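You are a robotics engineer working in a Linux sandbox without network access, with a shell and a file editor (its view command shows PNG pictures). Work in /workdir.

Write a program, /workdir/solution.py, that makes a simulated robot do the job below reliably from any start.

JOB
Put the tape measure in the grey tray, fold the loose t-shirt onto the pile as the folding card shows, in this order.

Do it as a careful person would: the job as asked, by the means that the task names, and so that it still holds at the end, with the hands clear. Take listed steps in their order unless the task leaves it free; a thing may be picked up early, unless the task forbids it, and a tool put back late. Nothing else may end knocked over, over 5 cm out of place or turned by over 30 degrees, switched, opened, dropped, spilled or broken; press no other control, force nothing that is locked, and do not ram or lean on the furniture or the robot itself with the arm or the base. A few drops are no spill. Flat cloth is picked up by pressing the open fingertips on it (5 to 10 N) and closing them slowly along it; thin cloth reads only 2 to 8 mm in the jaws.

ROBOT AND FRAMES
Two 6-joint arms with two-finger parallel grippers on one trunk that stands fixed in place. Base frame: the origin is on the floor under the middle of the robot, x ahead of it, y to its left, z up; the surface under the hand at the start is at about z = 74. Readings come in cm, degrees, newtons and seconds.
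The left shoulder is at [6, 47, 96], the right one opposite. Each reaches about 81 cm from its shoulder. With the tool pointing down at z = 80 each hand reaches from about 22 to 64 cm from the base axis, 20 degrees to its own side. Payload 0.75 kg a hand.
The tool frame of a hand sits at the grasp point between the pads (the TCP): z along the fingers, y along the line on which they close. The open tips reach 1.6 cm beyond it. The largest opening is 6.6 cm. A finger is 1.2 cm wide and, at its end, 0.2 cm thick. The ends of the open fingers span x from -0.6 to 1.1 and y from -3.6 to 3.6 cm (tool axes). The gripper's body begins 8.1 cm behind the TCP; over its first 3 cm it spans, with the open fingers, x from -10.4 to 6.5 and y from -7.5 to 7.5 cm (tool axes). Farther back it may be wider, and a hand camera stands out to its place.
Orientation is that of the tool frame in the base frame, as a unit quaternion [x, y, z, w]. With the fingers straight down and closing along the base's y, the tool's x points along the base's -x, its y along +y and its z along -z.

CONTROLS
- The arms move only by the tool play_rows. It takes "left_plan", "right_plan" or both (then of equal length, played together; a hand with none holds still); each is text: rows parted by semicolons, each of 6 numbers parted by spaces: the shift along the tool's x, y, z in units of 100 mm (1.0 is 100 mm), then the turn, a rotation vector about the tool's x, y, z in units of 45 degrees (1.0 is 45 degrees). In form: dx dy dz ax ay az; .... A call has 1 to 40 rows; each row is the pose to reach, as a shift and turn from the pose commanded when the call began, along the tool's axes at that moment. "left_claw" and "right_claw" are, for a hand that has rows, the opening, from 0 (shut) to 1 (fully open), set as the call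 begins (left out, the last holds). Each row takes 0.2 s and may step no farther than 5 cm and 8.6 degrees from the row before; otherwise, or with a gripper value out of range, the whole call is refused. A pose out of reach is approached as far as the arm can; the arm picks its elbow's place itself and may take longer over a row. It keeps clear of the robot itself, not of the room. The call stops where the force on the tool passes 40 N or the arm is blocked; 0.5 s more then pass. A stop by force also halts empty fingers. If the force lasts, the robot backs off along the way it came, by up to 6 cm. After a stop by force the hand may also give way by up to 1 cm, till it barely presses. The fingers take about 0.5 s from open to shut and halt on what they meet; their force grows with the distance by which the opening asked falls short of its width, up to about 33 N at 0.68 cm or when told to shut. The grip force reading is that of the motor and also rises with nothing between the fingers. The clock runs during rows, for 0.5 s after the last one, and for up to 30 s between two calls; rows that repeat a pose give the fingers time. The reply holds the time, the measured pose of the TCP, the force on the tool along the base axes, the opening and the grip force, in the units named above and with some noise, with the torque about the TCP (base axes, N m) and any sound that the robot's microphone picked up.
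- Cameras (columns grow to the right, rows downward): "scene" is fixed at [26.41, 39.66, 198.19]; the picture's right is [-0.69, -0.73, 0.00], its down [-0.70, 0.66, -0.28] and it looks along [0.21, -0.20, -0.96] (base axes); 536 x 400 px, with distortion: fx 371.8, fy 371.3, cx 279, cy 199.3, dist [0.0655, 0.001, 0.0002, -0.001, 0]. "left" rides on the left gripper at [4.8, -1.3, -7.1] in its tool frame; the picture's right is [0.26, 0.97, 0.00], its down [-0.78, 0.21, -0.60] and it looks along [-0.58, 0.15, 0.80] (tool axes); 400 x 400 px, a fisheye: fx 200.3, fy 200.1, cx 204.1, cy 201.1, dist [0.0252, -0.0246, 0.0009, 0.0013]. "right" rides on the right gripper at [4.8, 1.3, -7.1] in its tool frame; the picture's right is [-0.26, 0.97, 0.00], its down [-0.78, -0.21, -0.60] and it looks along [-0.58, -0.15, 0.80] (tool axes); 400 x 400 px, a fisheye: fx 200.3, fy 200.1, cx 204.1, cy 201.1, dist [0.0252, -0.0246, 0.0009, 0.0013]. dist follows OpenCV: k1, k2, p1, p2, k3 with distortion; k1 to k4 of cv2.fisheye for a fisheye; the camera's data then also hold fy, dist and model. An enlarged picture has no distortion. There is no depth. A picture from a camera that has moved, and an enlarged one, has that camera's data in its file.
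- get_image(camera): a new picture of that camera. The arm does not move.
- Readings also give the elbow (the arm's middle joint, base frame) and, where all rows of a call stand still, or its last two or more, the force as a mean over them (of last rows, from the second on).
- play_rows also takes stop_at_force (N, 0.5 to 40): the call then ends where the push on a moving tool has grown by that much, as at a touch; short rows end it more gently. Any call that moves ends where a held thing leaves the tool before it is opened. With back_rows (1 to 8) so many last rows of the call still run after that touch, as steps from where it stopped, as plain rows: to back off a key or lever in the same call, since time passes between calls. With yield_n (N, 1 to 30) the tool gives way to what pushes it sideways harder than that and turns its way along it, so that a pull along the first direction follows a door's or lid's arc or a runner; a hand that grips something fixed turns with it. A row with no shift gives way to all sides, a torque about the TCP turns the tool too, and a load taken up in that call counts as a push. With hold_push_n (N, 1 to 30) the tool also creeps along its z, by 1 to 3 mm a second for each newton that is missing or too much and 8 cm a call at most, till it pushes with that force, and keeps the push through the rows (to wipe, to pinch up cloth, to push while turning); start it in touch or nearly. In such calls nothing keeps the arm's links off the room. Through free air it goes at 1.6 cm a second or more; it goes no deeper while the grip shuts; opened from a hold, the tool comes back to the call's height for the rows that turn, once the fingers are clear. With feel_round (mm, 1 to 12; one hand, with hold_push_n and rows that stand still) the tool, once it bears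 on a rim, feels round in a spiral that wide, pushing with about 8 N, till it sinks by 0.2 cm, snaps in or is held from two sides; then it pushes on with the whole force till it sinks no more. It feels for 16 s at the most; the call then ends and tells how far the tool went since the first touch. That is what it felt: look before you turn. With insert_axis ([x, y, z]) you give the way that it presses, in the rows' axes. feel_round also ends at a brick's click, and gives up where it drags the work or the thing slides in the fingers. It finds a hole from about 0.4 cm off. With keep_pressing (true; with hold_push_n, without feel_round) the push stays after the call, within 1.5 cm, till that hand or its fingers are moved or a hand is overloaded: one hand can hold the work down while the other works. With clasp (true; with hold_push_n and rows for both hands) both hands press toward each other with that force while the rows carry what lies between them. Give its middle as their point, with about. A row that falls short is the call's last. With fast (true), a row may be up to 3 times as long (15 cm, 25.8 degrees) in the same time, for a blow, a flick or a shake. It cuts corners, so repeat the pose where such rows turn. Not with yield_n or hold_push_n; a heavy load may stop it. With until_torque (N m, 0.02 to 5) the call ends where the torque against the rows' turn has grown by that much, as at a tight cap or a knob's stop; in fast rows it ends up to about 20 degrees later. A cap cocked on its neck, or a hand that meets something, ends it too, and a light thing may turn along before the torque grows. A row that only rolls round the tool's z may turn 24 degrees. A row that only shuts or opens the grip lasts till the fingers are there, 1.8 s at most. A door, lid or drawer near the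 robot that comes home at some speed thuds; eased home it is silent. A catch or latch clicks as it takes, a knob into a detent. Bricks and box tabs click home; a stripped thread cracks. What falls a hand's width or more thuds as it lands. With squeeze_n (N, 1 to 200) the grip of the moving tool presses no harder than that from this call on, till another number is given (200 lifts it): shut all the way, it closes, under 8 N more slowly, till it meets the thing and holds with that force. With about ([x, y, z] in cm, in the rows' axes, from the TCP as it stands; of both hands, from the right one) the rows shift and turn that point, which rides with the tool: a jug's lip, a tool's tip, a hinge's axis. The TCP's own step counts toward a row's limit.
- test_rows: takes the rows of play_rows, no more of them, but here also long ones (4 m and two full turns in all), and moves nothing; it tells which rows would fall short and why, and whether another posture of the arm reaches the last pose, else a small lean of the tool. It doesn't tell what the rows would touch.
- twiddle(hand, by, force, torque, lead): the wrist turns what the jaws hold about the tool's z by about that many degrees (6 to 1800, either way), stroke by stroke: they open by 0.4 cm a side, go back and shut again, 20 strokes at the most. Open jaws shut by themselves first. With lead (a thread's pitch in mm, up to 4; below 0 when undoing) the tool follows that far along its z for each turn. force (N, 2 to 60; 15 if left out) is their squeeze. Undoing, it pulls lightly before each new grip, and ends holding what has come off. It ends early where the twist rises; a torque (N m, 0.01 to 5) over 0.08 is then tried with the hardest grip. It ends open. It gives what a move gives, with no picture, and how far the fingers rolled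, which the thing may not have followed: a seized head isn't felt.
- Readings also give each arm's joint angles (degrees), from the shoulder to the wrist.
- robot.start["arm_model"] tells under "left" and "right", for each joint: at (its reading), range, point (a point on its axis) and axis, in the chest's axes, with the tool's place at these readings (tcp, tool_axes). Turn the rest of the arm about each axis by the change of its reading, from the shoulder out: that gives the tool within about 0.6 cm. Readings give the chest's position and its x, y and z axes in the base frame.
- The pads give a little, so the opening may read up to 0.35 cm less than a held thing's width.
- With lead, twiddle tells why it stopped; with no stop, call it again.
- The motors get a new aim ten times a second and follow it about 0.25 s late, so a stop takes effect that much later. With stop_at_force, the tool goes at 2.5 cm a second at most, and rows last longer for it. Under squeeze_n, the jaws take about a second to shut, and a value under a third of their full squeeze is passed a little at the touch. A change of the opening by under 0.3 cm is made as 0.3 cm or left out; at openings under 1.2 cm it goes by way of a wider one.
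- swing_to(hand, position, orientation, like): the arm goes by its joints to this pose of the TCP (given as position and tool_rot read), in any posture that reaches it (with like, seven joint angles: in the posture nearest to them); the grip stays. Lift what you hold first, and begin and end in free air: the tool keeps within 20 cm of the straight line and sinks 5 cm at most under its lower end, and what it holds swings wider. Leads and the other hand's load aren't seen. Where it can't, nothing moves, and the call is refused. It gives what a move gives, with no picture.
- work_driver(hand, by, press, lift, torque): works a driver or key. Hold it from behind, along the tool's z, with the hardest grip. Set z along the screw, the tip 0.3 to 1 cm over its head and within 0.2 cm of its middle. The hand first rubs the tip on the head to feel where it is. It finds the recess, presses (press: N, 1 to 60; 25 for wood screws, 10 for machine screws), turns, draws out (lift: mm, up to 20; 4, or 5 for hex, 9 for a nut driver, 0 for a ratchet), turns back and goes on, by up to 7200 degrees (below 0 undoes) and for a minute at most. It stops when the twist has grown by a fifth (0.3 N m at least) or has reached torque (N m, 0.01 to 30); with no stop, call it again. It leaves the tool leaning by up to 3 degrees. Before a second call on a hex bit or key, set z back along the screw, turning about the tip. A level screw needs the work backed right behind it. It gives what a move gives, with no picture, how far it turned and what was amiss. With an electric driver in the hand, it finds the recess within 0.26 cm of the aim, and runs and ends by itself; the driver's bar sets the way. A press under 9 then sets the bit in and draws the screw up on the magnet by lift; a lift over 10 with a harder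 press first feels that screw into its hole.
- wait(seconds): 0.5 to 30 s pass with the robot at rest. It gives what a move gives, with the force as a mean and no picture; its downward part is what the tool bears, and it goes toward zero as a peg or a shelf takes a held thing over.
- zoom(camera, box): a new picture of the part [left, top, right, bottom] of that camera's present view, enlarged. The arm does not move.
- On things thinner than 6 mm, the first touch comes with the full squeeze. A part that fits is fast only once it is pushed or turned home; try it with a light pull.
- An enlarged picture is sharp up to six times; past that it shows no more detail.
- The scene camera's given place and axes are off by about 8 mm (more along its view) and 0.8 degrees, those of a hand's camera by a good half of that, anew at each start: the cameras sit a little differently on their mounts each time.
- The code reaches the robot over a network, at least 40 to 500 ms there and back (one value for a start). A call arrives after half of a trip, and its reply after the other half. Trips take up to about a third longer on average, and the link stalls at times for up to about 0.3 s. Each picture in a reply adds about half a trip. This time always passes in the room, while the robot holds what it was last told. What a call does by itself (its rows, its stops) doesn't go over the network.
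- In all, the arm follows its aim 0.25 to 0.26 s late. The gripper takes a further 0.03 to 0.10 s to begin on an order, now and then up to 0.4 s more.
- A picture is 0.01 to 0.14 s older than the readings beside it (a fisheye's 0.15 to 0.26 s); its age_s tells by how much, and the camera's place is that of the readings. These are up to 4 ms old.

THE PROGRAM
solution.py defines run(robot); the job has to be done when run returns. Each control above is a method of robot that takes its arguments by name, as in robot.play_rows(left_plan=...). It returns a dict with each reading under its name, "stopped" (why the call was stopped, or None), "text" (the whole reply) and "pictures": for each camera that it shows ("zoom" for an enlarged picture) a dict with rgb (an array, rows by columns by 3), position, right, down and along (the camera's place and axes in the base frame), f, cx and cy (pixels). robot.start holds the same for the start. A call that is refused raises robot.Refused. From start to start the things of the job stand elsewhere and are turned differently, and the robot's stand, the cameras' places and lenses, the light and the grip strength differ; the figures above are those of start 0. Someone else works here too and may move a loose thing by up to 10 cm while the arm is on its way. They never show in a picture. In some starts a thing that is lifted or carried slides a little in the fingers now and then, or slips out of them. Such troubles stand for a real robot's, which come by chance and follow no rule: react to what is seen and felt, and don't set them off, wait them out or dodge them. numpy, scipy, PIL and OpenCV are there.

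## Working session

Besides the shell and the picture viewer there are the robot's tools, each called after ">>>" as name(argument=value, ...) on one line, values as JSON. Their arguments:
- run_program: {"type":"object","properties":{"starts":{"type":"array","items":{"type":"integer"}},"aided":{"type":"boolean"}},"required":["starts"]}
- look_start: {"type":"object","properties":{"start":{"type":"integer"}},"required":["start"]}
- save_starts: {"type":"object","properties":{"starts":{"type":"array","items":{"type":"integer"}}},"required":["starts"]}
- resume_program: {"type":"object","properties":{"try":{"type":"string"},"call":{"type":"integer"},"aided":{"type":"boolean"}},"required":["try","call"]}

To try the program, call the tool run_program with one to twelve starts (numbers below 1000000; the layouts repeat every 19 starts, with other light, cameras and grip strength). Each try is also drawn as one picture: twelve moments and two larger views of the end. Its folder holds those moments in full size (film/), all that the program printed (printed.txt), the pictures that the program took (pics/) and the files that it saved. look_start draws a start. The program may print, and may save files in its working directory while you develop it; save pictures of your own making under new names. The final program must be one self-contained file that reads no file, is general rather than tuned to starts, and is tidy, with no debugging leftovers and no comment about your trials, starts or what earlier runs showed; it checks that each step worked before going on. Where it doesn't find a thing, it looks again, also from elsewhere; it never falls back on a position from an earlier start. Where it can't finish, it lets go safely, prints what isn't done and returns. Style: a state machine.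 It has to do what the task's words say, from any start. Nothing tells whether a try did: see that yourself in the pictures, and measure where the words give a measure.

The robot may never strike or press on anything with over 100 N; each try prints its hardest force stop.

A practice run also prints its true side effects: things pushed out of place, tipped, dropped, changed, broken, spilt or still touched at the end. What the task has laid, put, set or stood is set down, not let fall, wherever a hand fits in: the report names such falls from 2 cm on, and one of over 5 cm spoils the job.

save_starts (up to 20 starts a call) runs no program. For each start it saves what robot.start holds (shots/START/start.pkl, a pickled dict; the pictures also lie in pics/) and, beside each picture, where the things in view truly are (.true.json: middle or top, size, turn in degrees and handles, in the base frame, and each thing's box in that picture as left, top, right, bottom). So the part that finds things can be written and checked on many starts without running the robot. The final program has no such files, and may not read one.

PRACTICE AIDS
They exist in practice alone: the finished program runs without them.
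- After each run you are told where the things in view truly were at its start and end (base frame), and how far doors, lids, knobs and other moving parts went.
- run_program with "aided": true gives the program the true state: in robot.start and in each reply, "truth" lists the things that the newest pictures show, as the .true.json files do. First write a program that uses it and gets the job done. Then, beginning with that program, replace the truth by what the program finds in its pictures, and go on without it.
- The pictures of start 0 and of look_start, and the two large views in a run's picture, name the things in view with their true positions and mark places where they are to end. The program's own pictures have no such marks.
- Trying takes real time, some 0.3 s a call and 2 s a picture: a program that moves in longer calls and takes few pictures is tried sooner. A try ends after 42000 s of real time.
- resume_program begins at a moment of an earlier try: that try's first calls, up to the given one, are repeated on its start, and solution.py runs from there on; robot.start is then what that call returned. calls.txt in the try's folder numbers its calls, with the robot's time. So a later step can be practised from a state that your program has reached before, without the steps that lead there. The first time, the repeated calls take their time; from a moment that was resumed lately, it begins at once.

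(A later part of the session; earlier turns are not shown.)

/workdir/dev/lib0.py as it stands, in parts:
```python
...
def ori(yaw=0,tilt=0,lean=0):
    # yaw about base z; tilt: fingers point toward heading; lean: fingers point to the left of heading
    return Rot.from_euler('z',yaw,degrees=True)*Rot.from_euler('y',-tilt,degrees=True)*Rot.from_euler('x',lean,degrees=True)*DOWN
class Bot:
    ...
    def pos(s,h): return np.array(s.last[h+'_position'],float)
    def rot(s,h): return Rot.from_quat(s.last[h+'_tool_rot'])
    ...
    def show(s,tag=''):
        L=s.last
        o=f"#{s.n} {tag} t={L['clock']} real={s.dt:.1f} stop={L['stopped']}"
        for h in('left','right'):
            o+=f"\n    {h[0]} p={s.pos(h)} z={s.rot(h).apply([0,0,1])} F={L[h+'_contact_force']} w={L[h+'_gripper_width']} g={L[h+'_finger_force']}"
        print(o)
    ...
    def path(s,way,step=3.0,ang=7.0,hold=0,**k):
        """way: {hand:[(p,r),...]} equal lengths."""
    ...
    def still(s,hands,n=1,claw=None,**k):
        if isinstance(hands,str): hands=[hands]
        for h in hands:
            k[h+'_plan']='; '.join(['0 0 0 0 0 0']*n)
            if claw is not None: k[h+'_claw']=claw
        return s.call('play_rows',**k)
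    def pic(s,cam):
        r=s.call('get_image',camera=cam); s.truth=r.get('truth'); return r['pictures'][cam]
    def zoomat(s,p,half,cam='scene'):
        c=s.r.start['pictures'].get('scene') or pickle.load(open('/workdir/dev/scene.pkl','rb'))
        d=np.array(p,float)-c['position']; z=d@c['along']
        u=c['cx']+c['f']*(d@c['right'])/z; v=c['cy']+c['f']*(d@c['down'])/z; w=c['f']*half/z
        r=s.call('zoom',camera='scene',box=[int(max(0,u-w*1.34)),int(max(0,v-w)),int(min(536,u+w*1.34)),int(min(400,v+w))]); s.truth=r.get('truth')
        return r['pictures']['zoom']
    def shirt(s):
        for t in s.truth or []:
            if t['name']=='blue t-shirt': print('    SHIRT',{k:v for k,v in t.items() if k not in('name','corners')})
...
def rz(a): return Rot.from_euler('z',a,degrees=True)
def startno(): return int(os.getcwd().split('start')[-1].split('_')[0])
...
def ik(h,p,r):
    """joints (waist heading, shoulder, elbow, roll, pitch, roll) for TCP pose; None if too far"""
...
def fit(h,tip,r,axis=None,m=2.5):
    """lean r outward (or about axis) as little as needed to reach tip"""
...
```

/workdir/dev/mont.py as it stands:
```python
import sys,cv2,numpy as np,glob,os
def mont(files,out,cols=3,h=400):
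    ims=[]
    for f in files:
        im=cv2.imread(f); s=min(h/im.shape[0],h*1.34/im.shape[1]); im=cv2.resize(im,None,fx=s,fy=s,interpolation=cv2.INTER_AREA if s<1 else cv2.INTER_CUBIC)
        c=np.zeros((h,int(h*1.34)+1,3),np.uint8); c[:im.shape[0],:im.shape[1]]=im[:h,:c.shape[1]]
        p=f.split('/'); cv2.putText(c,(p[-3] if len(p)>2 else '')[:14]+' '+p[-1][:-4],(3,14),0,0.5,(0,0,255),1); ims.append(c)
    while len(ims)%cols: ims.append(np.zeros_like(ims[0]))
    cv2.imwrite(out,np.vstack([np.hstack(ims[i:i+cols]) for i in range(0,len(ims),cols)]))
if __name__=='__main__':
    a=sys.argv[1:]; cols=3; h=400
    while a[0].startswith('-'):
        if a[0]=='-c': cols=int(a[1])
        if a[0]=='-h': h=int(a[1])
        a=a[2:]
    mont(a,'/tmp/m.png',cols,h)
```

```bash
cd /workdir; cat >> dev/lib0.py <<'E'
import builtins
_log=[None]
def print(*a,**k):
    if _log[0] is None:
        if 'runs' not in os.getcwd(): return builtins.print(*a,**k)
        _log[0]=open('log.txt','a')
    k['flush']=True; builtins.print(*a,file=_log[0],**k)
def _pinch(s,tg,w=5.0,push=7,z=74.2,zup=78,rows=5):
    claws={h+'_claw':w/6.6 for h in tg}
    s.tips({h:[([p[0],p[1],zup],r)] for h,(p,r) in tg.items()},step=4.8,ang=8.4,**claws)
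    s.tips({h:[([p[0],p[1],z+0.6],r)] for h,(p,r) in tg.items()},step=1.5); s.show('low')
    h0=list(tg)[0]
    ax=[float(v) for v in np.mean([s.rot(h).inv().apply([0,0,-1]) for h in tg],0)]
    s.still(list(tg),rows,hold_push_n=push,insert_axis=ax); s.show('push')
    s.still(list(tg),2,claw=0,hold_push_n=push,insert_axis=ax); s.show('close')
def _look(s,c=(46,5,76),half=32,tag=''):
    p=s.zoomat(c,half); s.shirt(); s.k=getattr(s,'k',0)+1
    cv2.imwrite(f'v{s.k:02d}_{tag}.png',p['rgb'][:,:,::-1]); return p
def _cam(s,h,tag=''):
    p=s.pic(h); s.k=getattr(s,'k',0)+1
    cv2.imwrite(f'v{s.k:02d}_{tag}{h[0]}.png',p['rgb'][:,:,::-1]); return p
def _away(s):
    s.tips({h:[(s.tip(h)*[1,1,0]+[0,0,max(88,s.tip(h)[2])],fit(h,s.tip(h)*[1,1,0]+[0,0,max(88,s.tip(h)[2])],s.rot(h))),([33,sg*45,100],ori(-sg*30,0))] for h,sg in(('left',1),('right',-1))},step=12,ang=20,fast=True); s.show('away')
Bot.pinch=_pinch; Bot.look=_look; Bot.cam=_cam; Bot.away=_away
def V(*a): return np.array(a,float)
def hd(a): return np.array([np.cos(np.radians(a)),np.sin(np.radians(a)),0])
E
cat > solution.py <<'E'
import sys; sys.path.insert(0,'/workdir/dev')
from lib0 import *
B=['left','right']
def run(robot):
    v=startno(); b=Bot(robot); print(time.ctime())
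    def both(way,**k):
        k.setdefault('step',4.0); k.setdefault('ang',8.4)
        return b.tips({h:[(p,fit(h,p,r)) for p,r in way[h]] for h in way},**k)
    shut=dict(left_claw=0,right_claw=0)
    if v in (0,8,5,12,10,7):
        if v in (0,8):
            g={'right':(V(59.1,-11.1,74),ori(-26,14)),'left':(V(29.1,-7.8,74),ori(-84,25))}; turn=-96
        else:
            g={'left':(V(54.6,30.7,74),ori(37,0)),'right':(V(26,21,74),ori(88,42))}; turn=72
        if v in(8,12): g[[h for h in B if g[h][0][0]>40][0]][0][:]+= V(2.5,-1.2,0) if v==8 else V(2.3,1.7,0)
        both({h:[(g[h][0]+[0,0,12],g[h][1])] for h in B},step=12,ang=20,fast=True)
        b.pinch(g); b.cam('left'); b.cam('right')
        mid=(g['left'][0]+g['right'][0])/2
        def P(x,y,z,a,flip=None):
            o={}
            for h in B:
                o[h]=(V(x,y,z)+rz(a).apply(g[h][0]-mid),rz(a)*g[h][1])
            return o
        def mv(*ps,**k): both({h:[p[h] for p in ps] for h in B},**k)
        if v in(0,8):
            mv(P(mid[0],mid[1]+2,80,0),P(42,-3,95,-15),P(36,2,110,-45),P(26,6,120,-75),P(20,8,124,turn),**shut); b.show('up'); b.look((35,3,90),38,'hang')
            mv(P(24,8,119,turn),P(45,8,99,turn),P(62,7,84,turn)); b.show('mid'); b.look(tag='mid')
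            mv(P(68,6,80,turn),step=2.5); b.show('end'); b.look(tag='end')
            ch,hh='right','left'; sg=1
        elif v in(5,12):
            mv(P(mid[0],mid[1]-3,80,0),P(40,15,95,12),P(35,6,110,35),P(26,0,120,60),P(20,-2,124,turn),**shut); b.show('up'); b.look((35,3,90),38,'hang')
            mv(P(24,-2,119,turn),P(45,-2,99,turn),P(61,-2,84,turn)); b.show('mid'); b.look(tag='mid')
            mv(P(66,-2,79,turn),step=2.5); b.show('end'); b.look(tag='end')
            ch,hh='left','right'
        else:
            mv(P(mid[0],mid[1]-3,80,0),P(40,18,100,0),P(38,17,115,0),P(36,21,124,0),**shut); b.show('up'); b.look((40,15,90),38,'hang')
            mv(P(37,19,118,0),P(38,4,100,-12),P(38,-8,86,-25)); b.show('mid'); b.look(tag='mid')
            mv(P(38,-13,82,-30),step=2.5); b.show('end'); b.look(tag='end')
        # fold back
        pc,ph=b.tip('right' if v in(0,8) else 'left'),b.tip('left' if v in(0,8) else 'right')
        ch,hh=('right','left') if v in(0,8) else ('left','right')
        d=V(-1,0,0) if v in(0,8,5,12) else V(0,1,0)
        a=turn if v in(0,8,5,12) else 0
        def Q(p,dist,z): return (p+d*dist)*[1,1,0]+[0,0,z]
        r1={h:rz(a+(12 if v in(0,8) else -12)*0)*g[h][1] for h in B}
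        both({ch:[(Q(pc,8,84),r1[ch]),(Q(pc,15,82),r1[ch]),(Q(pc,22,75.5),r1[ch])],hh:[(Q(ph,3,80),r1[hh]),(Q(ph,6,79),r1[hh]),(Q(ph,9,75.3),r1[hh])]},step=2.5); b.show('fold')
        b.still(B,1,claw=0.7); b.show('open')
        b.away(); b.look(tag='done')
    elif v in (18,17):
        c=V(47,7,0); a0={18:25,17:0}[v]
        pts={'left':V(0,13,0),'right':V(0,-13,0)} if v==17 else {'left':V(9,13,0),'right':V(-9,-12,0)}
        def P(a,sh): return {h:(c+sh+rz(a).apply(pts[h])+[0,0,74.8],ori(a+(20 if v==17 else -20),0)) for h in B}
        g=P(0,0)
        both({h:[(g[h][0]+[0,0,10],g[h][1])] for h in B},step=12,ang=20,fast=True)
        both({h:[g[h]] for h in B},step=3)
        b.still(B,5,hold_push_n=4); b.show('push'); b.look(tag='a')
        sg=1 if v==17 else -1
        for a in (20,40):
            z={h:b.tip(h)[2] for h in B}
            q=P(sg*a,V(-a*0.1,-a*0.1,0))
            b.tips({h:[(q[h][0]*[1,1,0]+[0,0,z[h]],q[h][1])] for h in B},step=1.0,hold_push_n=4); b.show('turn'); b.look(tag='t')
        b.away(); b.look(tag='done')
    elif v in (3,13):
        lam={3:55,13:40}[v]; w=3.0
        # scoop both side seams, then fold them in
        e={'left':V(33,24.1,74),'right':V(34,-9.25,74)}; head={'left':-84,'right':96}
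        R={'left':ori(head['left']+90,0,-lam),'right':ori(head['right']-90,0,lam)}
        def T(h,fwd,z):
            low=V(0.3,(w/2+.2)*(1 if h=='left' else -1),1.6)
            return (e[h]+hd(head[h])*fwd+[0,0,z]-R[h].apply(low),R[h])
        if v==13: e['right']=V(46,-8,74)
        e['left']=V(42,25,74); e['right']=V(44,-8.2,74)
        b.path({h:[T(h,-2,10)] for h in B},step=12,ang=20,fast=True,left_claw=w/6.6,right_claw=w/6.6); b.show('above')
        b.path({h:[T(h,-2,0.5)] for h in B},step=2.5); b.show('low')
        for h in B:
            ax=[float(x) for x in b.rot(h).inv().apply([0,0,-1])]
            b.still(h,4,hold_push_n=3,insert_axis=ax); b.show('push')
            b.path({h:[(b.pos(h)+hd(head[h])*4.5,None)]},step=0.7,hold_push_n=3,insert_axis=ax); b.show('slide'); b.cam(h)
        b.look((42,8,76),22,'slid')
        b.still(B,2,claw=0); b.show('close'); b.cam('left'); b.cam('right')
        b.path({h:[(b.pos(h)+[0,0,6],None)] for h in B},step=2,**shut); b.show('lift'); b.cam('left'); b.cam('right'); b.look((42,8,76),22,'lift')
    else:
        # one-handed side fold of the left side by the left arm
        g={'left':(V(54.6,30.7,74),ori(37,0))}
        both({'left':[(g['left'][0]+[0,0,12],g['left'][1])],'right':[([30,-35,100],ori(0))]},step=12,ang=20,fast=True)
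        def sleeve():
            b.pinch(g,w=4); b.cam('left')
            both({'left':[(V(54.8,27,82),ori(30)),(V(55.5,19,85),ori(6,0,-0)),(V(56,12,82),ori(-20,0,5)),(V(56.5,7.5,75.6),ori(-25,0,5))]},step=2.5,left_claw=0); b.show('fold'); b.cam('left')
            b.still('left',1,claw=0.6); b.cam('left')
            both({'left':[(V(56,5,84),ori(-25,0,5)),(V(35,28,88),ori(6))]},step=4.5); b.look(tag='sleeve')
        def hem():
            t=[x for x in b.truth if x['name']=='blue t-shirt'][0]; c=V(*t['own_corners'][0])*[1,1,0]+[3,-1,74]
            b.pinch({'left':(c,ori(6,0,-20*0))},w=4); b.cam('left')
            both({'left':[(V(27.5,19.5,79),ori(6)),(V(27.8,15,80),ori(6,0,20)),(V(28.3,11.5,75.4),ori(6,0,35))]},step=2,left_claw=0); b.show('fold'); b.cam('left')
            b.still('left',1,claw=0.6); b.cam('left')
            both({'left':[(V(28.3,9,79),ori(6,0,35)),(V(30,12,88),ori(6))]},step=4.5)
        b.look(tag='first')
        if v==1: sleeve(); hem()
        else: hem(); b.look(tag='hem'); sleeve()
        b.away(); b.look(tag='done')
    print(time.ctime())
E
cat > dev/fake.py <<'E'
"""Kinematic stand-in that runs solution.py without physics, to catch errors and joint-limit trouble."""
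import sys,os,pickle,copy,importlib.util,numpy as np
sys.path.insert(0,'/workdir/dev')
import lib0
from lib0 import Rot,ik
class Fake:
    class Refused(Exception): pass
    def __init__(s,n):
        s.start=pickle.load(open(f'/workdir/shots/{n%19}/start.pkl','rb')); s.cur=dict(s.start); s.n=0
        import json; s.cur['truth']=json.load(open(f'/workdir/shots/{n%19}/pics/000_scene.true.json'))['things']
    def play_rows(s,**k):
        s.n+=1; c=dict(s.cur); c['pictures']={}; N=set()
        for h in('left','right'):
            if h+'_claw' in k: c[h+'_gripper_width']=max(0.3,k[h+'_claw']*6.6)
            if h+'_plan' not in k: continue
            rows=np.array([[float(x) for x in r.split()] for r in k[h+'_plan'].split(';')]); N.add(len(rows)); assert len(rows)<=40
            p0=np.array(c[h+'_position']); r0=Rot.from_quat(c[h+'_tool_rot']); pp,rp=p0,r0; f=3 if k.get('fast') else 1; qp=ik(h,p0,r0); warn=set()
            for i,row in enumerate(rows):
                p=p0+r0.apply(row[:3]*10); r=r0*Rot.from_rotvec(row[3:]*45,degrees=True)
                assert np.linalg.norm(p-pp)<=5*f+1e-6,('step',s.n,h,np.linalg.norm(p-pp)); assert np.degrees((rp.inv()*r).magnitude())<=8.6*f+1e-6,('turn',s.n,h)
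                q=ik(h,p,r)
                if q is None: warn.add('far')
                else:
                    if q[1]>70: warn.add('shoulder')
                    if q[4]>126: warn.add('pitch')
                    if q[4]<12: warn.add('singular')
                    if abs(q[3])>165: warn.add('roll1')
                    if qp is not None and abs(q[5]-qp[5])>180: warn.add('roll2')
                pp,rp,qp=p,r,q
            if warn: sys.stderr.write(f'call {s.n} {h} {warn} end {pp.round(1)}\n')
            c[h+'_position']=list(pp); c[h+'_tool_rot']=list(rp.as_quat())
        assert len(N)==1; c['clock']=round(c['clock']+0.2*N.pop()+0.7,1); s.cur=c; return c
    def get_image(s,camera): s.n+=1; return dict(s.cur,pictures={camera:s.start['pictures'][camera]})
    def zoom(s,camera,box): s.n+=1; return dict(s.cur,pictures={'zoom':s.start['pictures'][camera]})
    def wait(s,seconds): s.n+=1; return s.cur
    def test_rows(s,**k): return dict(s.cur)
if __name__=='__main__':
    for n in map(int,sys.argv[1:]):
        os.makedirs(f'/tmp/fake/runs_start{n}',exist_ok=True); os.chdir(f'/tmp/fake/runs_start{n}'); lib0._log[0]=open('log.txt','w')
        sp=importlib.util.spec_from_file_location('sol','/workdir/solution.py'); m=importlib.util.module_from_spec(sp); sp.loader.exec_module(m)
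        f=Fake(n); sys.stderr.write(f'--- {n}\n'); m.run(f); sys.stderr.write(f'    clock {f.cur["clock"]}\n')
E
python3 dev/fake.py 0 8 5 12 10 18 17 3 13 1 9
```

```text
--- 0
call 2 right {'far'} end [ 59.  -11.1  79.6]
call 3 right {'far'} end [ 59.  -11.1  76.4]
call 4 right {'far'} end [ 59.  -11.1  76.4]
call 5 right {'far'} end [ 59.  -11.1  76.4]
call 8 right {'roll2', 'far'} end [ 16.7  -7.5 125.5]
call 10 right {'roll2'} end [58.2 -8.2 85.5]
    clock 23.5
--- 8
call 2 right {'far'} end [ 61.5 -12.3  79.6]
call 3 right {'far'} end [ 61.5 -12.3  76.4]
call 4 right {'far'} end [ 61.5 -12.3  76.4]
call 5 right {'far'} end [ 61.5 -12.3  76.4]
call 8 right {'roll2', 'far'} end [ 16.   -8.6 125.5]
call 10 right {'roll2'} end [57.5 -9.3 85.5]
    clock 23.7
--- 5
    clock 23.3
--- 12
    clock 23.3
--- 10
call 10 right {'singular'} end [22.6 -7.1 87.4]
Traceback (most recent call last):
  File "/workdir/dev/fake.py", line 41, in <module>
    f=Fake(n); sys.stderr.write(f'--- {n}\n'); m.run(f); sys.stderr.write(f'    clock {f.cur["clock"]}\n')
                                               ~~~~~^^^
  File "/workdir/solution.py", line 38, in run
    mv(P(38,-13,82,-30),step=2.5); b.show('end'); b.look(tag='end')
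    ~~^^^^^^^^^^^^^^^^^^^^^^^^^^^
  File "/workdir/solution.py", line 24, in mv
    def mv(*ps,**k): both({h:[p[h] for p in ps] for h in B},**k)
                     ~~~~^^^^^^^^^^^^^^^^^^^^^^^^^^^^^^^^^^^^^^^
  File "/workdir/solution.py", line 8, in both
    return b.tips({h:[(p,fit(h,p,r)) for p,r in way[h]] for h in way},**k)
           ~~~~~~^^^^^^^^^^^^^^^^^^^^^^^^^^^^^^^^^^^^^^^^^^^^^^^^^^^^^^^^^
  File "/workdir/dev/lib0.py", line 79, in _tips
    def _tips(s,way,**k): return s.path({h:[(tcp(p,r),r) for p,r in w] for h,w in way.items()},**k)
                                             ~~~^^^^^
  File "/workdir/dev/lib0.py", line 73, in tcp
    def tcp(tip,r): return np.array(tip,float)-r.apply(TIP)
                                               ^^^^^^^
AttributeError: 'NoneType' object has no attribute 'apply'
```

```bash
cd /workdir; python3 - <<'E'
s=open('solution.py').read()
s=s.replace("ori(-26,14))","ori(165,-28))")
s=s.replace("P(38,4,100,-12),P(38,-8,86,-25))","P(37,5,102,0),P(37,-7,88,0))").replace("mv(P(38,-13,82,-30),step=2.5)","mv(P(36,-13,84,0),step=2.5)")
s=s.replace("+= V(2.5,-1.2,0) if v==8","+= V(2.0,-1.0,0) if v==8")
open('solution.py','w').write(s)
E
python3 dev/fake.py 0 8 10 18 17 3 13 1 9
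```

```text
--- 0
call 8 right {'far'} end [ 16.9  -7.  125.6]
    clock 24.7
--- 8
call 8 right {'far'} end [ 16.4  -7.9 125.6]
    clock 24.9
--- 10
    clock 20.9
--- 18
call 5 left {'far', 'shoulder'} end [58.1 13.9 76.4]
call 7 left {'far'} end [58.4  6.9 76.4]
call 9 left {'far'} end [ 33.3  44.9 101.6]
    clock 11.0
--- 17
call 7 right {'far', 'shoulder'} end [51.5 -6.7 76.4]
    clock 11.2
--- 3
    clock 12.4
--- 13
    clock 12.4
--- 1
    clock 26.2
--- 9
    clock 27.8
```

```bash
cd /workdir; python3 - <<'E'
s=open('solution.py').read()
s=s.replace("c=V(47,7,0);","c=V(42,6,0);").replace("V(9,13,0),'right':V(-9,-12,0)}","V(8,12,0),'right':V(-8,-11,0)}").replace("sg=1 if v==17 else -1","sg=1 if v==17 else -1").replace("V(-a*0.1,-a*0.1,0)","V(-a*0.1,-a*0.1*sg,0)")
open('solution.py','w').write(s)
E
python3 dev/fake.py 18 17
```

```text
--- 18
    clock 11.2
--- 17
    clock 11.2
```

>>> run_program(starts=[0,8,5,12,10,7,18,17,3,13,1,9], aided=true)

```text
start 0: the program ran to its end; ended at 30 s after 17 calls; force stops 0; side effects: none; picture: runs/005_start0/film.png
truly, at the start (base frame, cm): tape measure middle [29.2, -17.6, 74.9], turned -51.0 degrees; works tray top [40.9, -30.4, 74.4], turned -58.0 degrees; blue t-shirt middle [49.1, 9.0, 74.2], its own corners (two of the hem, then the upper outer ends) [[24.3, 23.2, 74.2], [27.8, -9.9, 74.2], [63.2, -14.9, 74.3], [57.9, 35.3, 74.3]], the middle of its top edge [69.3, 11.2, 74.2], 100% lying open; grey tray middle [40.9, -30.4, 75.0], turned -58.0 degrees; folded blue t-shirt middle [41.7, 47.0, 77.1], turned -89.0 degrees; folded blue t-shirt middle [41.6, 47.4, 75.0], turned -91.0 degrees
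truly, at the end (base frame, cm): tape measure middle [29.2, -17.6, 74.9], turned -51.0 degrees; works tray top [40.9, -30.4, 74.4], turned -58.0 degrees; blue t-shirt middle [49.5, 4.9, 74.9], its own corners (two of the hem, then the upper outer ends) [[58.9, 27.3, 74.2], [57.6, 15.3, 74.7], [40.6, -9.2, 74.1], [29.0, 7.0, 74.2]], the middle of its top edge [47.1, -11.5, 74.2], 57% lying open; folded blue t-shirt middle [41.7, 47.0, 77.1], turned -89.0 degrees; folded blue t-shirt middle [41.6, 47.4, 75.0], turned -91.0 degrees; grey tray middle [40.9, -30.4, 75.0], turned -58.0 degrees

start 8: the program ran to its end; ended at 38 s after 17 calls; force stops 0; side effects: none; picture: runs/005_start8/film.png
truly, at the start (base frame, cm): tape measure middle [37.8, -13.8, 74.9], turned -42.0 degrees; works tray top [38.1, -28.0, 74.4], turned -111.0 degrees; blue t-shirt middle [49.1, 9.0, 74.2], its own corners (two of the hem, then the upper outer ends) [[24.3, 23.2, 74.2], [27.8, -9.9, 74.2], [63.2, -14.9, 74.3], [57.9, 35.3, 74.3]], the middle of its top edge [69.3, 11.2, 74.2], 100% lying open; grey tray middle [38.1, -28.0, 75.0], turned -111.0 degrees; folded blue t-shirt middle [40.0, 47.1, 77.1], turned -92.0 degrees; folded blue t-shirt middle [39.9, 47.2, 75.0], turned -95.0 degrees
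truly, at the end (base frame, cm): tape measure middle [37.8, -13.8, 74.9], turned -42.0 degrees; works tray top [38.1, -28.0, 74.4], turned -111.0 degrees; blue t-shirt middle [50.7, 9.4, 74.6], its own corners (two of the hem, then the upper outer ends) [[49.8, 35.4, 74.2], [61.6, 24.1, 74.6], [44.0, 2.8, 75.4], [32.0, 7.9, 74.1]], the middle of its top edge [44.5, -9.2, 74.2], 72% lying open; folded blue t-shirt middle [40.0, 47.1, 77.1], turned -92.0 degrees; folded blue t-shirt middle [39.9, 47.2, 75.0], turned -95.0 degrees; grey tray middle [38.1, -28.0, 75.0], turned -111.0 degrees

start 5: the program ran to its end; ended at 31 s after 17 calls; force stops 0; side effects: none; picture: runs/005_start5/film.png
truly, at the start (base frame, cm): tape measure middle [37.9, -13.0, 74.9], turned -79.0 degrees; works tray top [48.1, -25.9, 74.4], turned -102.0 degrees; blue t-shirt middle [49.1, 9.0, 74.2], its own corners (two of the hem, then the upper outer ends) [[24.3, 23.2, 74.2], [27.8, -9.9, 74.2], [63.2, -14.9, 74.3], [57.9, 35.3, 74.3]], the middle of its top edge [69.3, 11.2, 74.2], 100% lying open; grey tray middle [48.1, -25.9, 75.0], turned -102.0 degrees
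truly, at the end (base frame, cm): tape measure middle [37.9, -13.0, 74.9], turned -79.0 degrees; works tray top [48.1, -25.9, 74.4], turned -102.0 degrees; blue t-shirt middle [47.9, 1.3, 74.8], its own corners (two of the hem, then the upper outer ends) [[56.5, -17.4, 74.5], [43.0, -22.8, 74.7], [26.4, 7.7, 74.4], [43.0, 15.5, 74.8]], the middle of its top edge [46.2, 16.1, 74.9], 64% lying open; folded blue t-shirt middle [42.2, 49.8, 77.1], turned -75.0 degrees; folded blue t-shirt middle [42.0, 50.7, 75.0], turned -78.0 degrees; grey tray middle [48.1, -25.9, 75.0], turned -102.0 degrees

start 12: the program ran to its end; ended at 30 s after 17 calls; force stops 0; side effects: none; picture: runs/005_start12/film.png
truly, at the start (base frame, cm): tape measure middle [34.1, -13.6, 74.9], turned -41.0 degrees; works tray top [44.3, -25.5, 74.4], turned -70.0 degrees; blue t-shirt middle [49.1, 9.0, 74.2], its own corners (two of the hem, then the upper outer ends) [[24.3, 23.2, 74.2], [27.8, -9.9, 74.2], [63.2, -14.9, 74.3], [57.9, 35.3, 74.3]], the middle of its top edge [69.3, 11.2, 74.2], 100% lying open; grey tray middle [44.3, -25.5, 75.0], turned -70.0 degrees
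truly, at the end (base frame, cm): tape measure middle [34.1, -13.6, 74.9], turned -41.0 degrees; works tray top [44.3, -25.5, 74.4], turned -70.0 degrees; blue t-shirt middle [48.6, -1.0, 74.7], its own corners (two of the hem, then the upper outer ends) [[55.5, -17.2, 74.5], [49.6, -26.3, 74.9], [27.4, -3.3, 74.1], [41.2, 15.5, 74.7]], the middle of its top edge [42.5, 16.0, 74.2], 64% lying open; folded blue t-shirt middle [44.4, 48.9, 77.1], turned -105.0 degrees; folded blue t-shirt middle [44.2, 49.2, 75.0], turned -107.0 degrees; grey tray middle [44.3, -25.5, 75.0], turned -70.0 degrees

start 10: the program ran to its end; ended at 26 s after 17 calls; force stops 0; side effects: none; picture: runs/005_start10/film.png
truly, at the start (base frame, cm): tape measure middle [37.9, -15.7, 74.9], turned -52.0 degrees; works tray top [39.1, -27.3, 74.4], turned -106.0 degrees; blue t-shirt middle [49.1, 9.0, 74.2], its own corners (two of the hem, then the upper outer ends) [[24.3, 23.2, 74.2], [27.8, -9.9, 74.2], [63.2, -14.9, 74.3], [57.9, 35.3, 74.3]], the middle of its top edge [69.3, 11.2, 74.2], 100% lying open; grey tray middle [39.1, -27.3, 75.0], turned -106.0 degrees
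truly, at the end (base frame, cm): tape measure middle [37.9, -15.7, 74.9], turned -52.0 degrees; works tray top [39.1, -27.3, 74.4], turned -106.0 degrees; blue t-shirt middle [37.4, 0.0, 74.8], its own corners (two of the hem, then the upper outer ends) [[19.7, -10.3, 73.6], [21.8, -0.3, 65.9], [42.2, 17.6, 74.1], [45.2, 11.0, 75.5]], the middle of its top edge [49.5, 8.4, 75.7], 48% lying open; folded blue t-shirt middle [40.1, 47.0, 77.1], turned -104.0 degrees; folded blue t-shirt middle [39.9, 47.1, 75.0], turned -106.0 degrees; grey tray middle [39.1, -27.3, 75.0], turned -106.0 degrees

start 7: the program ran to its end; ended at 27 s after 17 calls; force stops 0; side effects: none; picture: runs/005_start7/film.png
truly, at the start (base frame, cm): tape measure middle [34.0, -14.2, 74.9], turned -69.0 degrees; works tray top [36.0, -26.8, 74.4], turned -112.0 degrees; blue t-shirt middle [49.1, 9.1, 74.2], its own corners (two of the hem, then the upper outer ends) [[24.3, 23.2, 74.2], [27.8, -9.9, 74.2], [63.2, -14.8, 74.3], [57.9, 35.4, 74.3]], the middle of its top edge [69.3, 11.2, 74.2], 100% lying open; grey tray middle [36.0, -26.8, 75.0], turned -112.0 degrees
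truly, at the end (base frame, cm): tape measure middle [34.0, -14.2, 74.9], turned -69.0 degrees; works tray top [36.0, -26.8, 74.4], turned -112.0 degrees; blue t-shirt middle [37.1, 0.5, 74.8], its own corners (two of the hem, then the upper outer ends) [[19.8, -11.2, 73.7], [21.3, 3.1, 69.5], [39.4, 15.7, 74.1], [45.7, 8.2, 75.5]], the middle of its top edge [54.3, 4.1, 74.8], 50% lying open; folded blue t-shirt middle [40.6, 46.1, 77.1], turned -98.0 degrees; folded blue t-shirt middle [40.4, 45.8, 75.0], turned -100.0 degrees; grey tray middle [36.0, -26.8, 75.0], turned -112.0 degrees

start 18: the program ran to its end; ended at 15 s after 10 calls; force stops 0; side effects: none; picture: runs/005_start18/film.png
truly, at the start (base frame, cm): tape measure middle [31.7, -23.6, 74.9], turned -62.0 degrees; works tray top [48.2, -25.2, 74.4], turned -83.0 degrees; blue t-shirt middle [49.1, 9.0, 74.2], its own corners (two of the hem, then the upper outer ends) [[24.3, 23.2, 74.2], [27.8, -9.9, 74.2], [63.2, -14.9, 74.3], [57.9, 35.3, 74.3]], the middle of its top edge [69.3, 11.2, 74.2], 100% lying open; grey tray middle [48.2, -25.2, 75.0], turned -83.0 degrees; folded blue t-shirt middle [47.4, 47.6, 77.1], turned -89.0 degrees; folded blue t-shirt middle [47.2, 47.9, 75.0], turned -92.0 degrees
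truly, at the end (base frame, cm): tape measure middle [31.7, -23.6, 74.9], turned -62.0 degrees; works tray top [48.2, -25.2, 74.4], turned -83.0 degrees; blue t-shirt middle [45.3, 8.2, 74.2], its own corners (two of the hem, then the upper outer ends) [[34.3, 33.9, 74.2], [20.5, 6.1, 69.7], [41.9, -19.1, 74.2], [68.1, 23.9, 74.2]], the middle of its top edge [62.5, -2.2, 74.2], 100% lying open; folded blue t-shirt middle [47.4, 47.6, 77.1], turned -89.0 degrees; folded blue t-shirt middle [47.2, 47.9, 75.0], turned -92.0 degrees; grey tray middle [48.2, -25.2, 75.0], turned -83.0 degrees

start 17: the program ran to its end; ended at 11 s after 10 calls; force stops 0; side effects: none; picture: runs/005_start17/film.png
truly, at the start (base frame, cm): tape measure middle [31.1, -20.7, 74.9], turned -89.0 degrees; works tray top [42.4, -27.5, 74.4], turned -63.0 degrees; blue t-shirt middle [49.1, 9.0, 74.2], its own corners (two of the hem, then the upper outer ends) [[24.3, 23.2, 74.2], [27.8, -9.9, 74.2], [63.2, -14.9, 74.3], [57.9, 35.3, 74.3]], the middle of its top edge [69.3, 11.2, 74.2], 100% lying open; grey tray middle [42.4, -27.5, 75.0], turned -63.0 degrees
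truly, at the end (base frame, cm): tape measure middle [31.1, -20.7, 74.9], turned -89.0 degrees; works tray top [42.4, -27.5, 74.4], turned -63.0 degrees; blue t-shirt middle [41.2, 8.0, 74.1], its own corners (two of the hem, then the upper outer ends) [[20.5, 4.2, 66.1], [35.9, -19.8, 74.2], [66.3, -2.7, 74.2], [32.0, 34.2, 74.2]], the middle of its top edge [55.7, 21.8, 74.2], 100% lying open; folded blue t-shirt middle [38.7, 48.6, 77.1], turned -85.0 degrees; folded blue t-shirt middle [38.7, 49.2, 75.0], turned -88.0 degrees; grey tray middle [42.4, -27.5, 75.0], turned -63.0 degrees

start 3: the program ran to its end; ended at 17 s after 16 calls; force stops 0; side effects: works tee is still touched; picture: runs/005_start3/film.png
truly, at the start (base frame, cm): tape measure middle [30.3, -22.2, 74.9], turned -56.0 degrees; works tray top [49.6, -28.9, 74.4], turned -79.0 degrees; blue t-shirt middle [49.1, 9.0, 74.2], its own corners (two of the hem, then the upper outer ends) [[24.3, 23.2, 74.2], [27.8, -9.9, 74.2], [63.2, -14.9, 74.3], [57.9, 35.3, 74.3]], the middle of its top edge [69.3, 11.2, 74.2], 100% lying open; grey tray middle [49.6, -28.9, 75.0], turned -79.0 degrees
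truly, at the end (base frame, cm): tape measure middle [30.3, -22.2, 74.9], turned -56.0 degrees; blue t-shirt middle [48.7, 8.8, 75.3], its own corners (two of the hem, then the upper outer ends) [[27.9, 23.6, 74.2], [30.2, -9.5, 74.2], [60.5, -14.7, 74.1], [55.1, 33.9, 74.1]], the middle of its top edge [67.9, 10.8, 74.2], 93% lying open; grey tray middle [49.6, -28.9, 75.0], turned -79.0 degrees; folded blue t-shirt middle [43.4, 49.6, 77.1], turned -95.0 degrees; folded blue t-shirt middle [43.2, 49.5, 75.0], turned -98.0 degrees

start 13: the program ran to its end; ended at 20 s after 16 calls; force stops 0; side effects: works tee is still touched; picture: runs/005_start13/film.png
truly, at the start (base frame, cm): tape measure middle [28.7, -18.5, 74.9], turned -78.0 degrees; works tray top [48.2, -28.9, 74.4], turned -59.0 degrees; blue t-shirt middle [49.1, 9.1, 74.2], its own corners (two of the hem, then the upper outer ends) [[24.3, 23.2, 74.2], [27.8, -9.9, 74.2], [63.2, -14.8, 74.3], [57.9, 35.4, 74.3]], the middle of its top edge [69.3, 11.2, 74.2], 100% lying open; grey tray middle [48.2, -28.9, 75.0], turned -59.0 degrees
truly, at the end (base frame, cm): tape measure middle [28.7, -18.5, 74.9], turned -78.0 degrees; blue t-shirt middle [48.4, 8.9, 75.2], its own corners (two of the hem, then the upper outer ends) [[27.1, 23.9, 74.2], [29.1, -9.4, 74.4], [59.8, -14.6, 74.2], [55.0, 34.1, 74.1]], the middle of its top edge [67.7, 10.8, 74.2], 93% lying open; grey tray middle [48.2, -28.9, 75.0], turned -59.0 degrees; folded blue t-shirt middle [43.5, 48.2, 77.1], turned -86.0 degrees; folded blue t-shirt middle [43.6, 48.7, 75.0], turned -88.0 degrees

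start 1: the program ran to its end; ended at 36 s after 25 calls; force stops 0; side effects: none; picture: runs/005_start1/film.png
truly, at the start (base frame, cm): tape measure middle [36.0, -22.0, 74.9], turned -80.0 degrees; works tray top [45.8, -24.9, 74.4], turned -93.0 degrees; blue t-shirt middle [49.1, 9.0, 74.2], its own corners (two of the hem, then the upper outer ends) [[24.3, 23.2, 74.2], [27.8, -9.9, 74.2], [63.2, -14.9, 74.3], [57.9, 35.3, 74.3]], the middle of its top edge [69.3, 11.2, 74.2], 100% lying open; grey tray middle [45.8, -24.9, 75.0], turned -93.0 degrees
truly, at the end (base frame, cm): tape measure middle [36.0, -22.0, 74.9], turned -80.0 degrees; works tray top [45.8, -24.9, 74.4], turned -93.0 degrees; blue t-shirt middle [48.8, 7.5, 74.5], its own corners (two of the hem, then the upper outer ends) [[25.6, 8.7, 75.9], [29.6, -9.9, 74.2], [64.8, -11.4, 74.2], [57.1, 7.6, 76.1]], the middle of its top edge [68.2, 15.1, 74.2], 76% lying open; folded blue t-shirt middle [39.8, 47.8, 77.1], turned -81.0 degrees; folded blue t-shirt middle [39.8, 48.7, 75.0], turned -83.0 degrees; grey tray middle [45.8, -24.9, 75.0], turned -93.0 degrees

start 9: the program ran to its end; ended at 39 s after 26 calls; force stops 0; side effects: none; picture: runs/005_start9/film.png
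truly, at the start (base frame, cm): tape measure middle [38.1, -13.7, 74.9], turned -45.0 degrees; works tray top [36.2, -27.4, 74.4], turned -67.0 degrees; blue t-shirt middle [49.1, 9.0, 74.2], its own corners (two of the hem, then the upper outer ends) [[24.3, 23.2, 74.2], [27.8, -9.9, 74.2], [63.2, -14.9, 74.3], [57.9, 35.3, 74.3]], the middle of its top edge [69.3, 11.2, 74.2], 100% lying open; grey tray middle [36.2, -27.4, 75.0], turned -67.0 degrees; folded blue t-shirt middle [41.4, 46.1, 77.1], turned -89.0 degrees; folded blue t-shirt middle [41.2, 46.4, 75.0], turned -91.0 degrees
truly, at the end (base frame, cm): tape measure middle [38.1, -13.7, 74.9], turned -45.0 degrees; works tray top [36.2, -27.4, 74.4], turned -67.0 degrees; blue t-shirt middle [48.1, 7.9, 74.5], its own corners (two of the hem, then the upper outer ends) [[26.5, 10.5, 75.5], [27.0, -8.1, 74.2], [62.5, -12.6, 74.2], [59.3, 11.4, 75.2]], the middle of its top edge [67.9, 13.5, 74.2], 78% lying open; folded blue t-shirt middle [41.4, 46.1, 77.1], turned -89.0 degrees; folded blue t-shirt middle [41.2, 46.4, 75.0], turned -91.0 degrees; grey tray middle [36.2, -27.4, 75.0], turned -67.0 degrees
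```

```bash
cd /workdir; grep -h "Dec 30" runs/005_*/log.txt | paste - -; python3 dev/mont.py -c 4 -h 300 runs/005_start{0,8,5,12,10}/v0[3-6]*.png
```

```text
Wed Dec 30 14:16:40 2026	Wed Dec 30 14:25:55 2026
Wed Dec 30 14:17:04 2026	Wed Dec 30 14:27:37 2026
Wed Dec 30 14:17:03 2026	Wed Dec 30 14:26:14 2026
Wed Dec 30 14:16:40 2026	Wed Dec 30 14:27:00 2026
Wed Dec 30 14:17:04 2026	Wed Dec 30 14:22:52 2026
Wed Dec 30 14:16:41 2026	Wed Dec 30 14:20:31 2026
Wed Dec 30 14:16:40 2026	Wed Dec 30 14:21:43 2026
Wed Dec 30 14:17:04 2026	Wed Dec 30 14:22:05 2026
Wed Dec 30 14:16:41 2026	Wed Dec 30 14:27:16 2026
Wed Dec 30 14:16:41 2026	Wed Dec 30 14:26:05 2026
Wed Dec 30 14:17:02 2026	Wed Dec 30 14:28:17 2026
Wed Dec 30 14:17:04 2026	Wed Dec 30 14:27:04 2026
```

View /tmp/m.png

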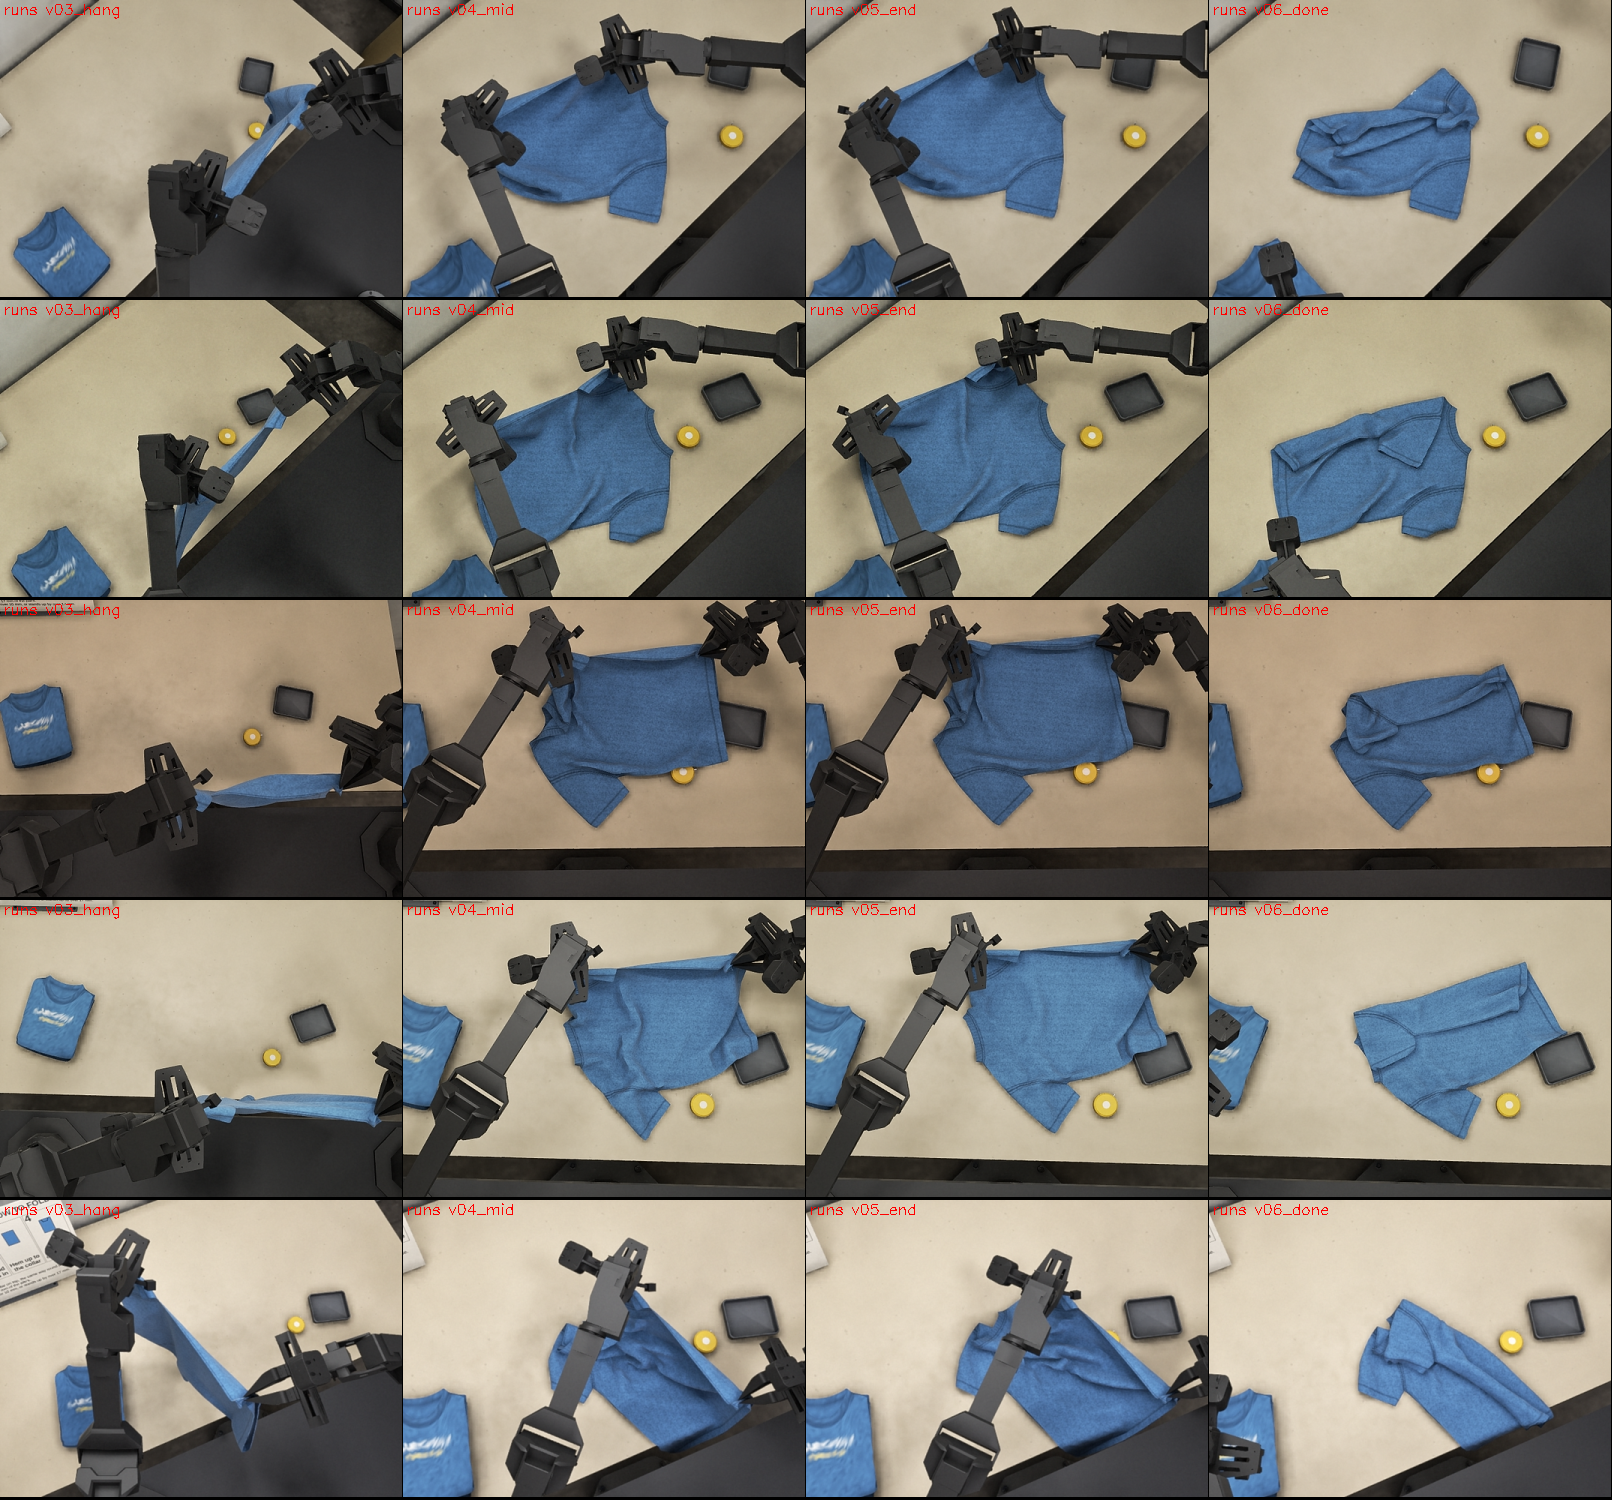

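```bash
cd /workdir; sed -i "s/(p\[-3\] if len(p)>2 else '')\[:14\]/(p[1] if len(p)>2 else '')[:14]/" dev/mont.py; python3 dev/mont.py -c 4 -h 300 runs/005_start{18,17}/v04*.png runs/005_start{1,9}/v*done.png runs/005_start{3,13}/v0[1-8]*.png; grep -A2 -E "close|slide" runs/005_start{3,13}/log.txt | cut -c1-150 | sed 's/runs.005_//'; grep -h -A2 close runs/005_start{0,8,5,12,10,7}/log.txt | cut -c1-120
```

```text
start3/log.txt:#4 slide t=6.9 real=25 stop=None
start3/log.txt-    l tip=[41.8  21.28 75.49] z=[ 0.07 -0.82 -0.56] F=[-5.1, 1.9, 5.2] w=3.0 g=0.1
start3/log.txt-    r tip=[44.09 -8.95 76.  ] z=[-0.08  0.82 -0.56] F=[-4.6, -2.7, 3.4] w=3.0 g=0.1
--
start3/log.txt:#7 slide t=11.1 real=64 stop=None
start3/log.txt-    l tip=[41.9  21.26 75.49] z=[ 0.08 -0.82 -0.56] F=[-3.3, 0.5, 2.4] w=3.0 g=0.1
start3/log.txt-    r tip=[43.79 -4.67 75.06] z=[-0.09  0.82 -0.56] F=[-6.6, -4.5, 3.9] w=3.0 g=0.1
--
start3/log.txt:#10 close t=13.3 real=40 stop=None
start3/log.txt-    l tip=[41.96 21.26 75.49] z=[ 0.08 -0.82 -0.56] F=[-4.4, 1.3, 3.0] w=0.3 g=33.2
start3/log.txt-    r tip=[43.85 -4.61 75.02] z=[-0.08  0.82 -0.56] F=[-6.5, -3.4, 4.2] w=0.3 g=33.1
--
start13/log.txt:#4 slide t=7.5 real=25 stop=None
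start13/log.txt-    l tip=[42.26 21.32 74.92] z=[ 0.06 -0.65 -0.76] F=[-4.7, 2.3, 3.6] w=3.0 g=0.1
start13/log.txt-    r tip=[44.48 -8.97 75.89] z=[-0.07  0.65 -0.76] F=[-4.0, -2.7, 2.6] w=3.0 g=0.0
--
start13/log.txt:#7 slide t=12.3 real=70 stop=None
start13/log.txt-    l tip=[42.34 21.26 74.91] z=[ 0.06 -0.65 -0.76] F=[-2.8, 1.8, 3.3] w=3.0 g=0.1
start13/log.txt-    r tip=[44.94 -5.41 75.33] z=[-0.05  0.65 -0.76] F=[-8.1, -11.0, 8.8] w=3.0 g=0.1
--
start13/log.txt:#10 close t=15.1 real=47 stop=None
start13/log.txt-    l tip=[42.37 21.26 74.9 ] z=[ 0.06 -0.65 -0.76] F=[-2.5, 1.4, 3.2] w=0.28 g=33.3
start13/log.txt-    r tip=[44.11 -4.59 74.99] z=[-0.07  0.65 -0.76] F=[-4.4, -4.2, 3.3] w=0.35 g=33.2
#5 close t=9.5 real=81 stop=None
    l tip=[30.22 -8.28 74.52] z=[ 0.06 -0.44 -0.9 ] F=[0.6, 3.5, 9.4] w=0.37 g=32.6
    r tip=[ 60.16 -10.63  74.03] z=[ 0.47 -0.11 -0.88] F=[-8.8, -5.8, 10.2] w=0.41 g=33.4
--
#5 close t=13.5 real=206 stop=None
    l tip=[29.57 -8.25 74.97] z=[ 0.05 -0.44 -0.9 ] F=[-1.0, 4.0, 9.8] w=0.39 g=8.0
    r tip=[ 61.54 -11.73  74.93] z=[ 0.47 -0.11 -0.87] F=[-7.1, -5.2, 10.3] w=0.36 g=28.6
--
#5 close t=11.9 real=220 stop=None
    l tip=[54.69 30.47 74.2 ] z=[ 0.01 -0.   -1.  ] F=[-0.7, 0.5, 9.8] w=0.45 g=7.2
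    r tip=[26.69 21.68 74.87] z=[ 0.03  0.69 -0.72] F=[-3.9, -10.2, 10.4] w=0.24 g=26.6
--
#5 close t=11.2 real=197 stop=None
    l tip=[56.95 31.87 74.26] z=[ 0.02 -0.   -1.  ] F=[-1.1, 1.0, 9.3] w=0.28 g=32.8
    r tip=[26.9  22.28 74.24] z=[ 0.04  0.69 -0.72] F=[-2.6, -7.1, 7.5] w=0.35 g=32.5
--
#5 close t=11.3 real=198 stop=None
    l tip=[54.44 30.35 74.06] z=[ 0.01  0.   -1.  ] F=[-2.4, 1.2, 10.9] w=0.4 g=10.0
    r tip=[26.78 22.22 74.18] z=[ 0.04  0.69 -0.72] F=[-2.1, -7.0, 9.9] w=0.36 g=9.0
--
#5 close t=11.5 real=223 stop=None
    l tip=[54.74 30.56 74.19] z=[ 0.02 -0.   -1.  ] F=[3.3, -0.3, 10.2] w=0.48 g=7.8
    r tip=[27.14 22.4  74.83] z=[ 0.04  0.7  -0.71] F=[-3.7, -10.6, 10.4] w=0.26 g=25.8
```

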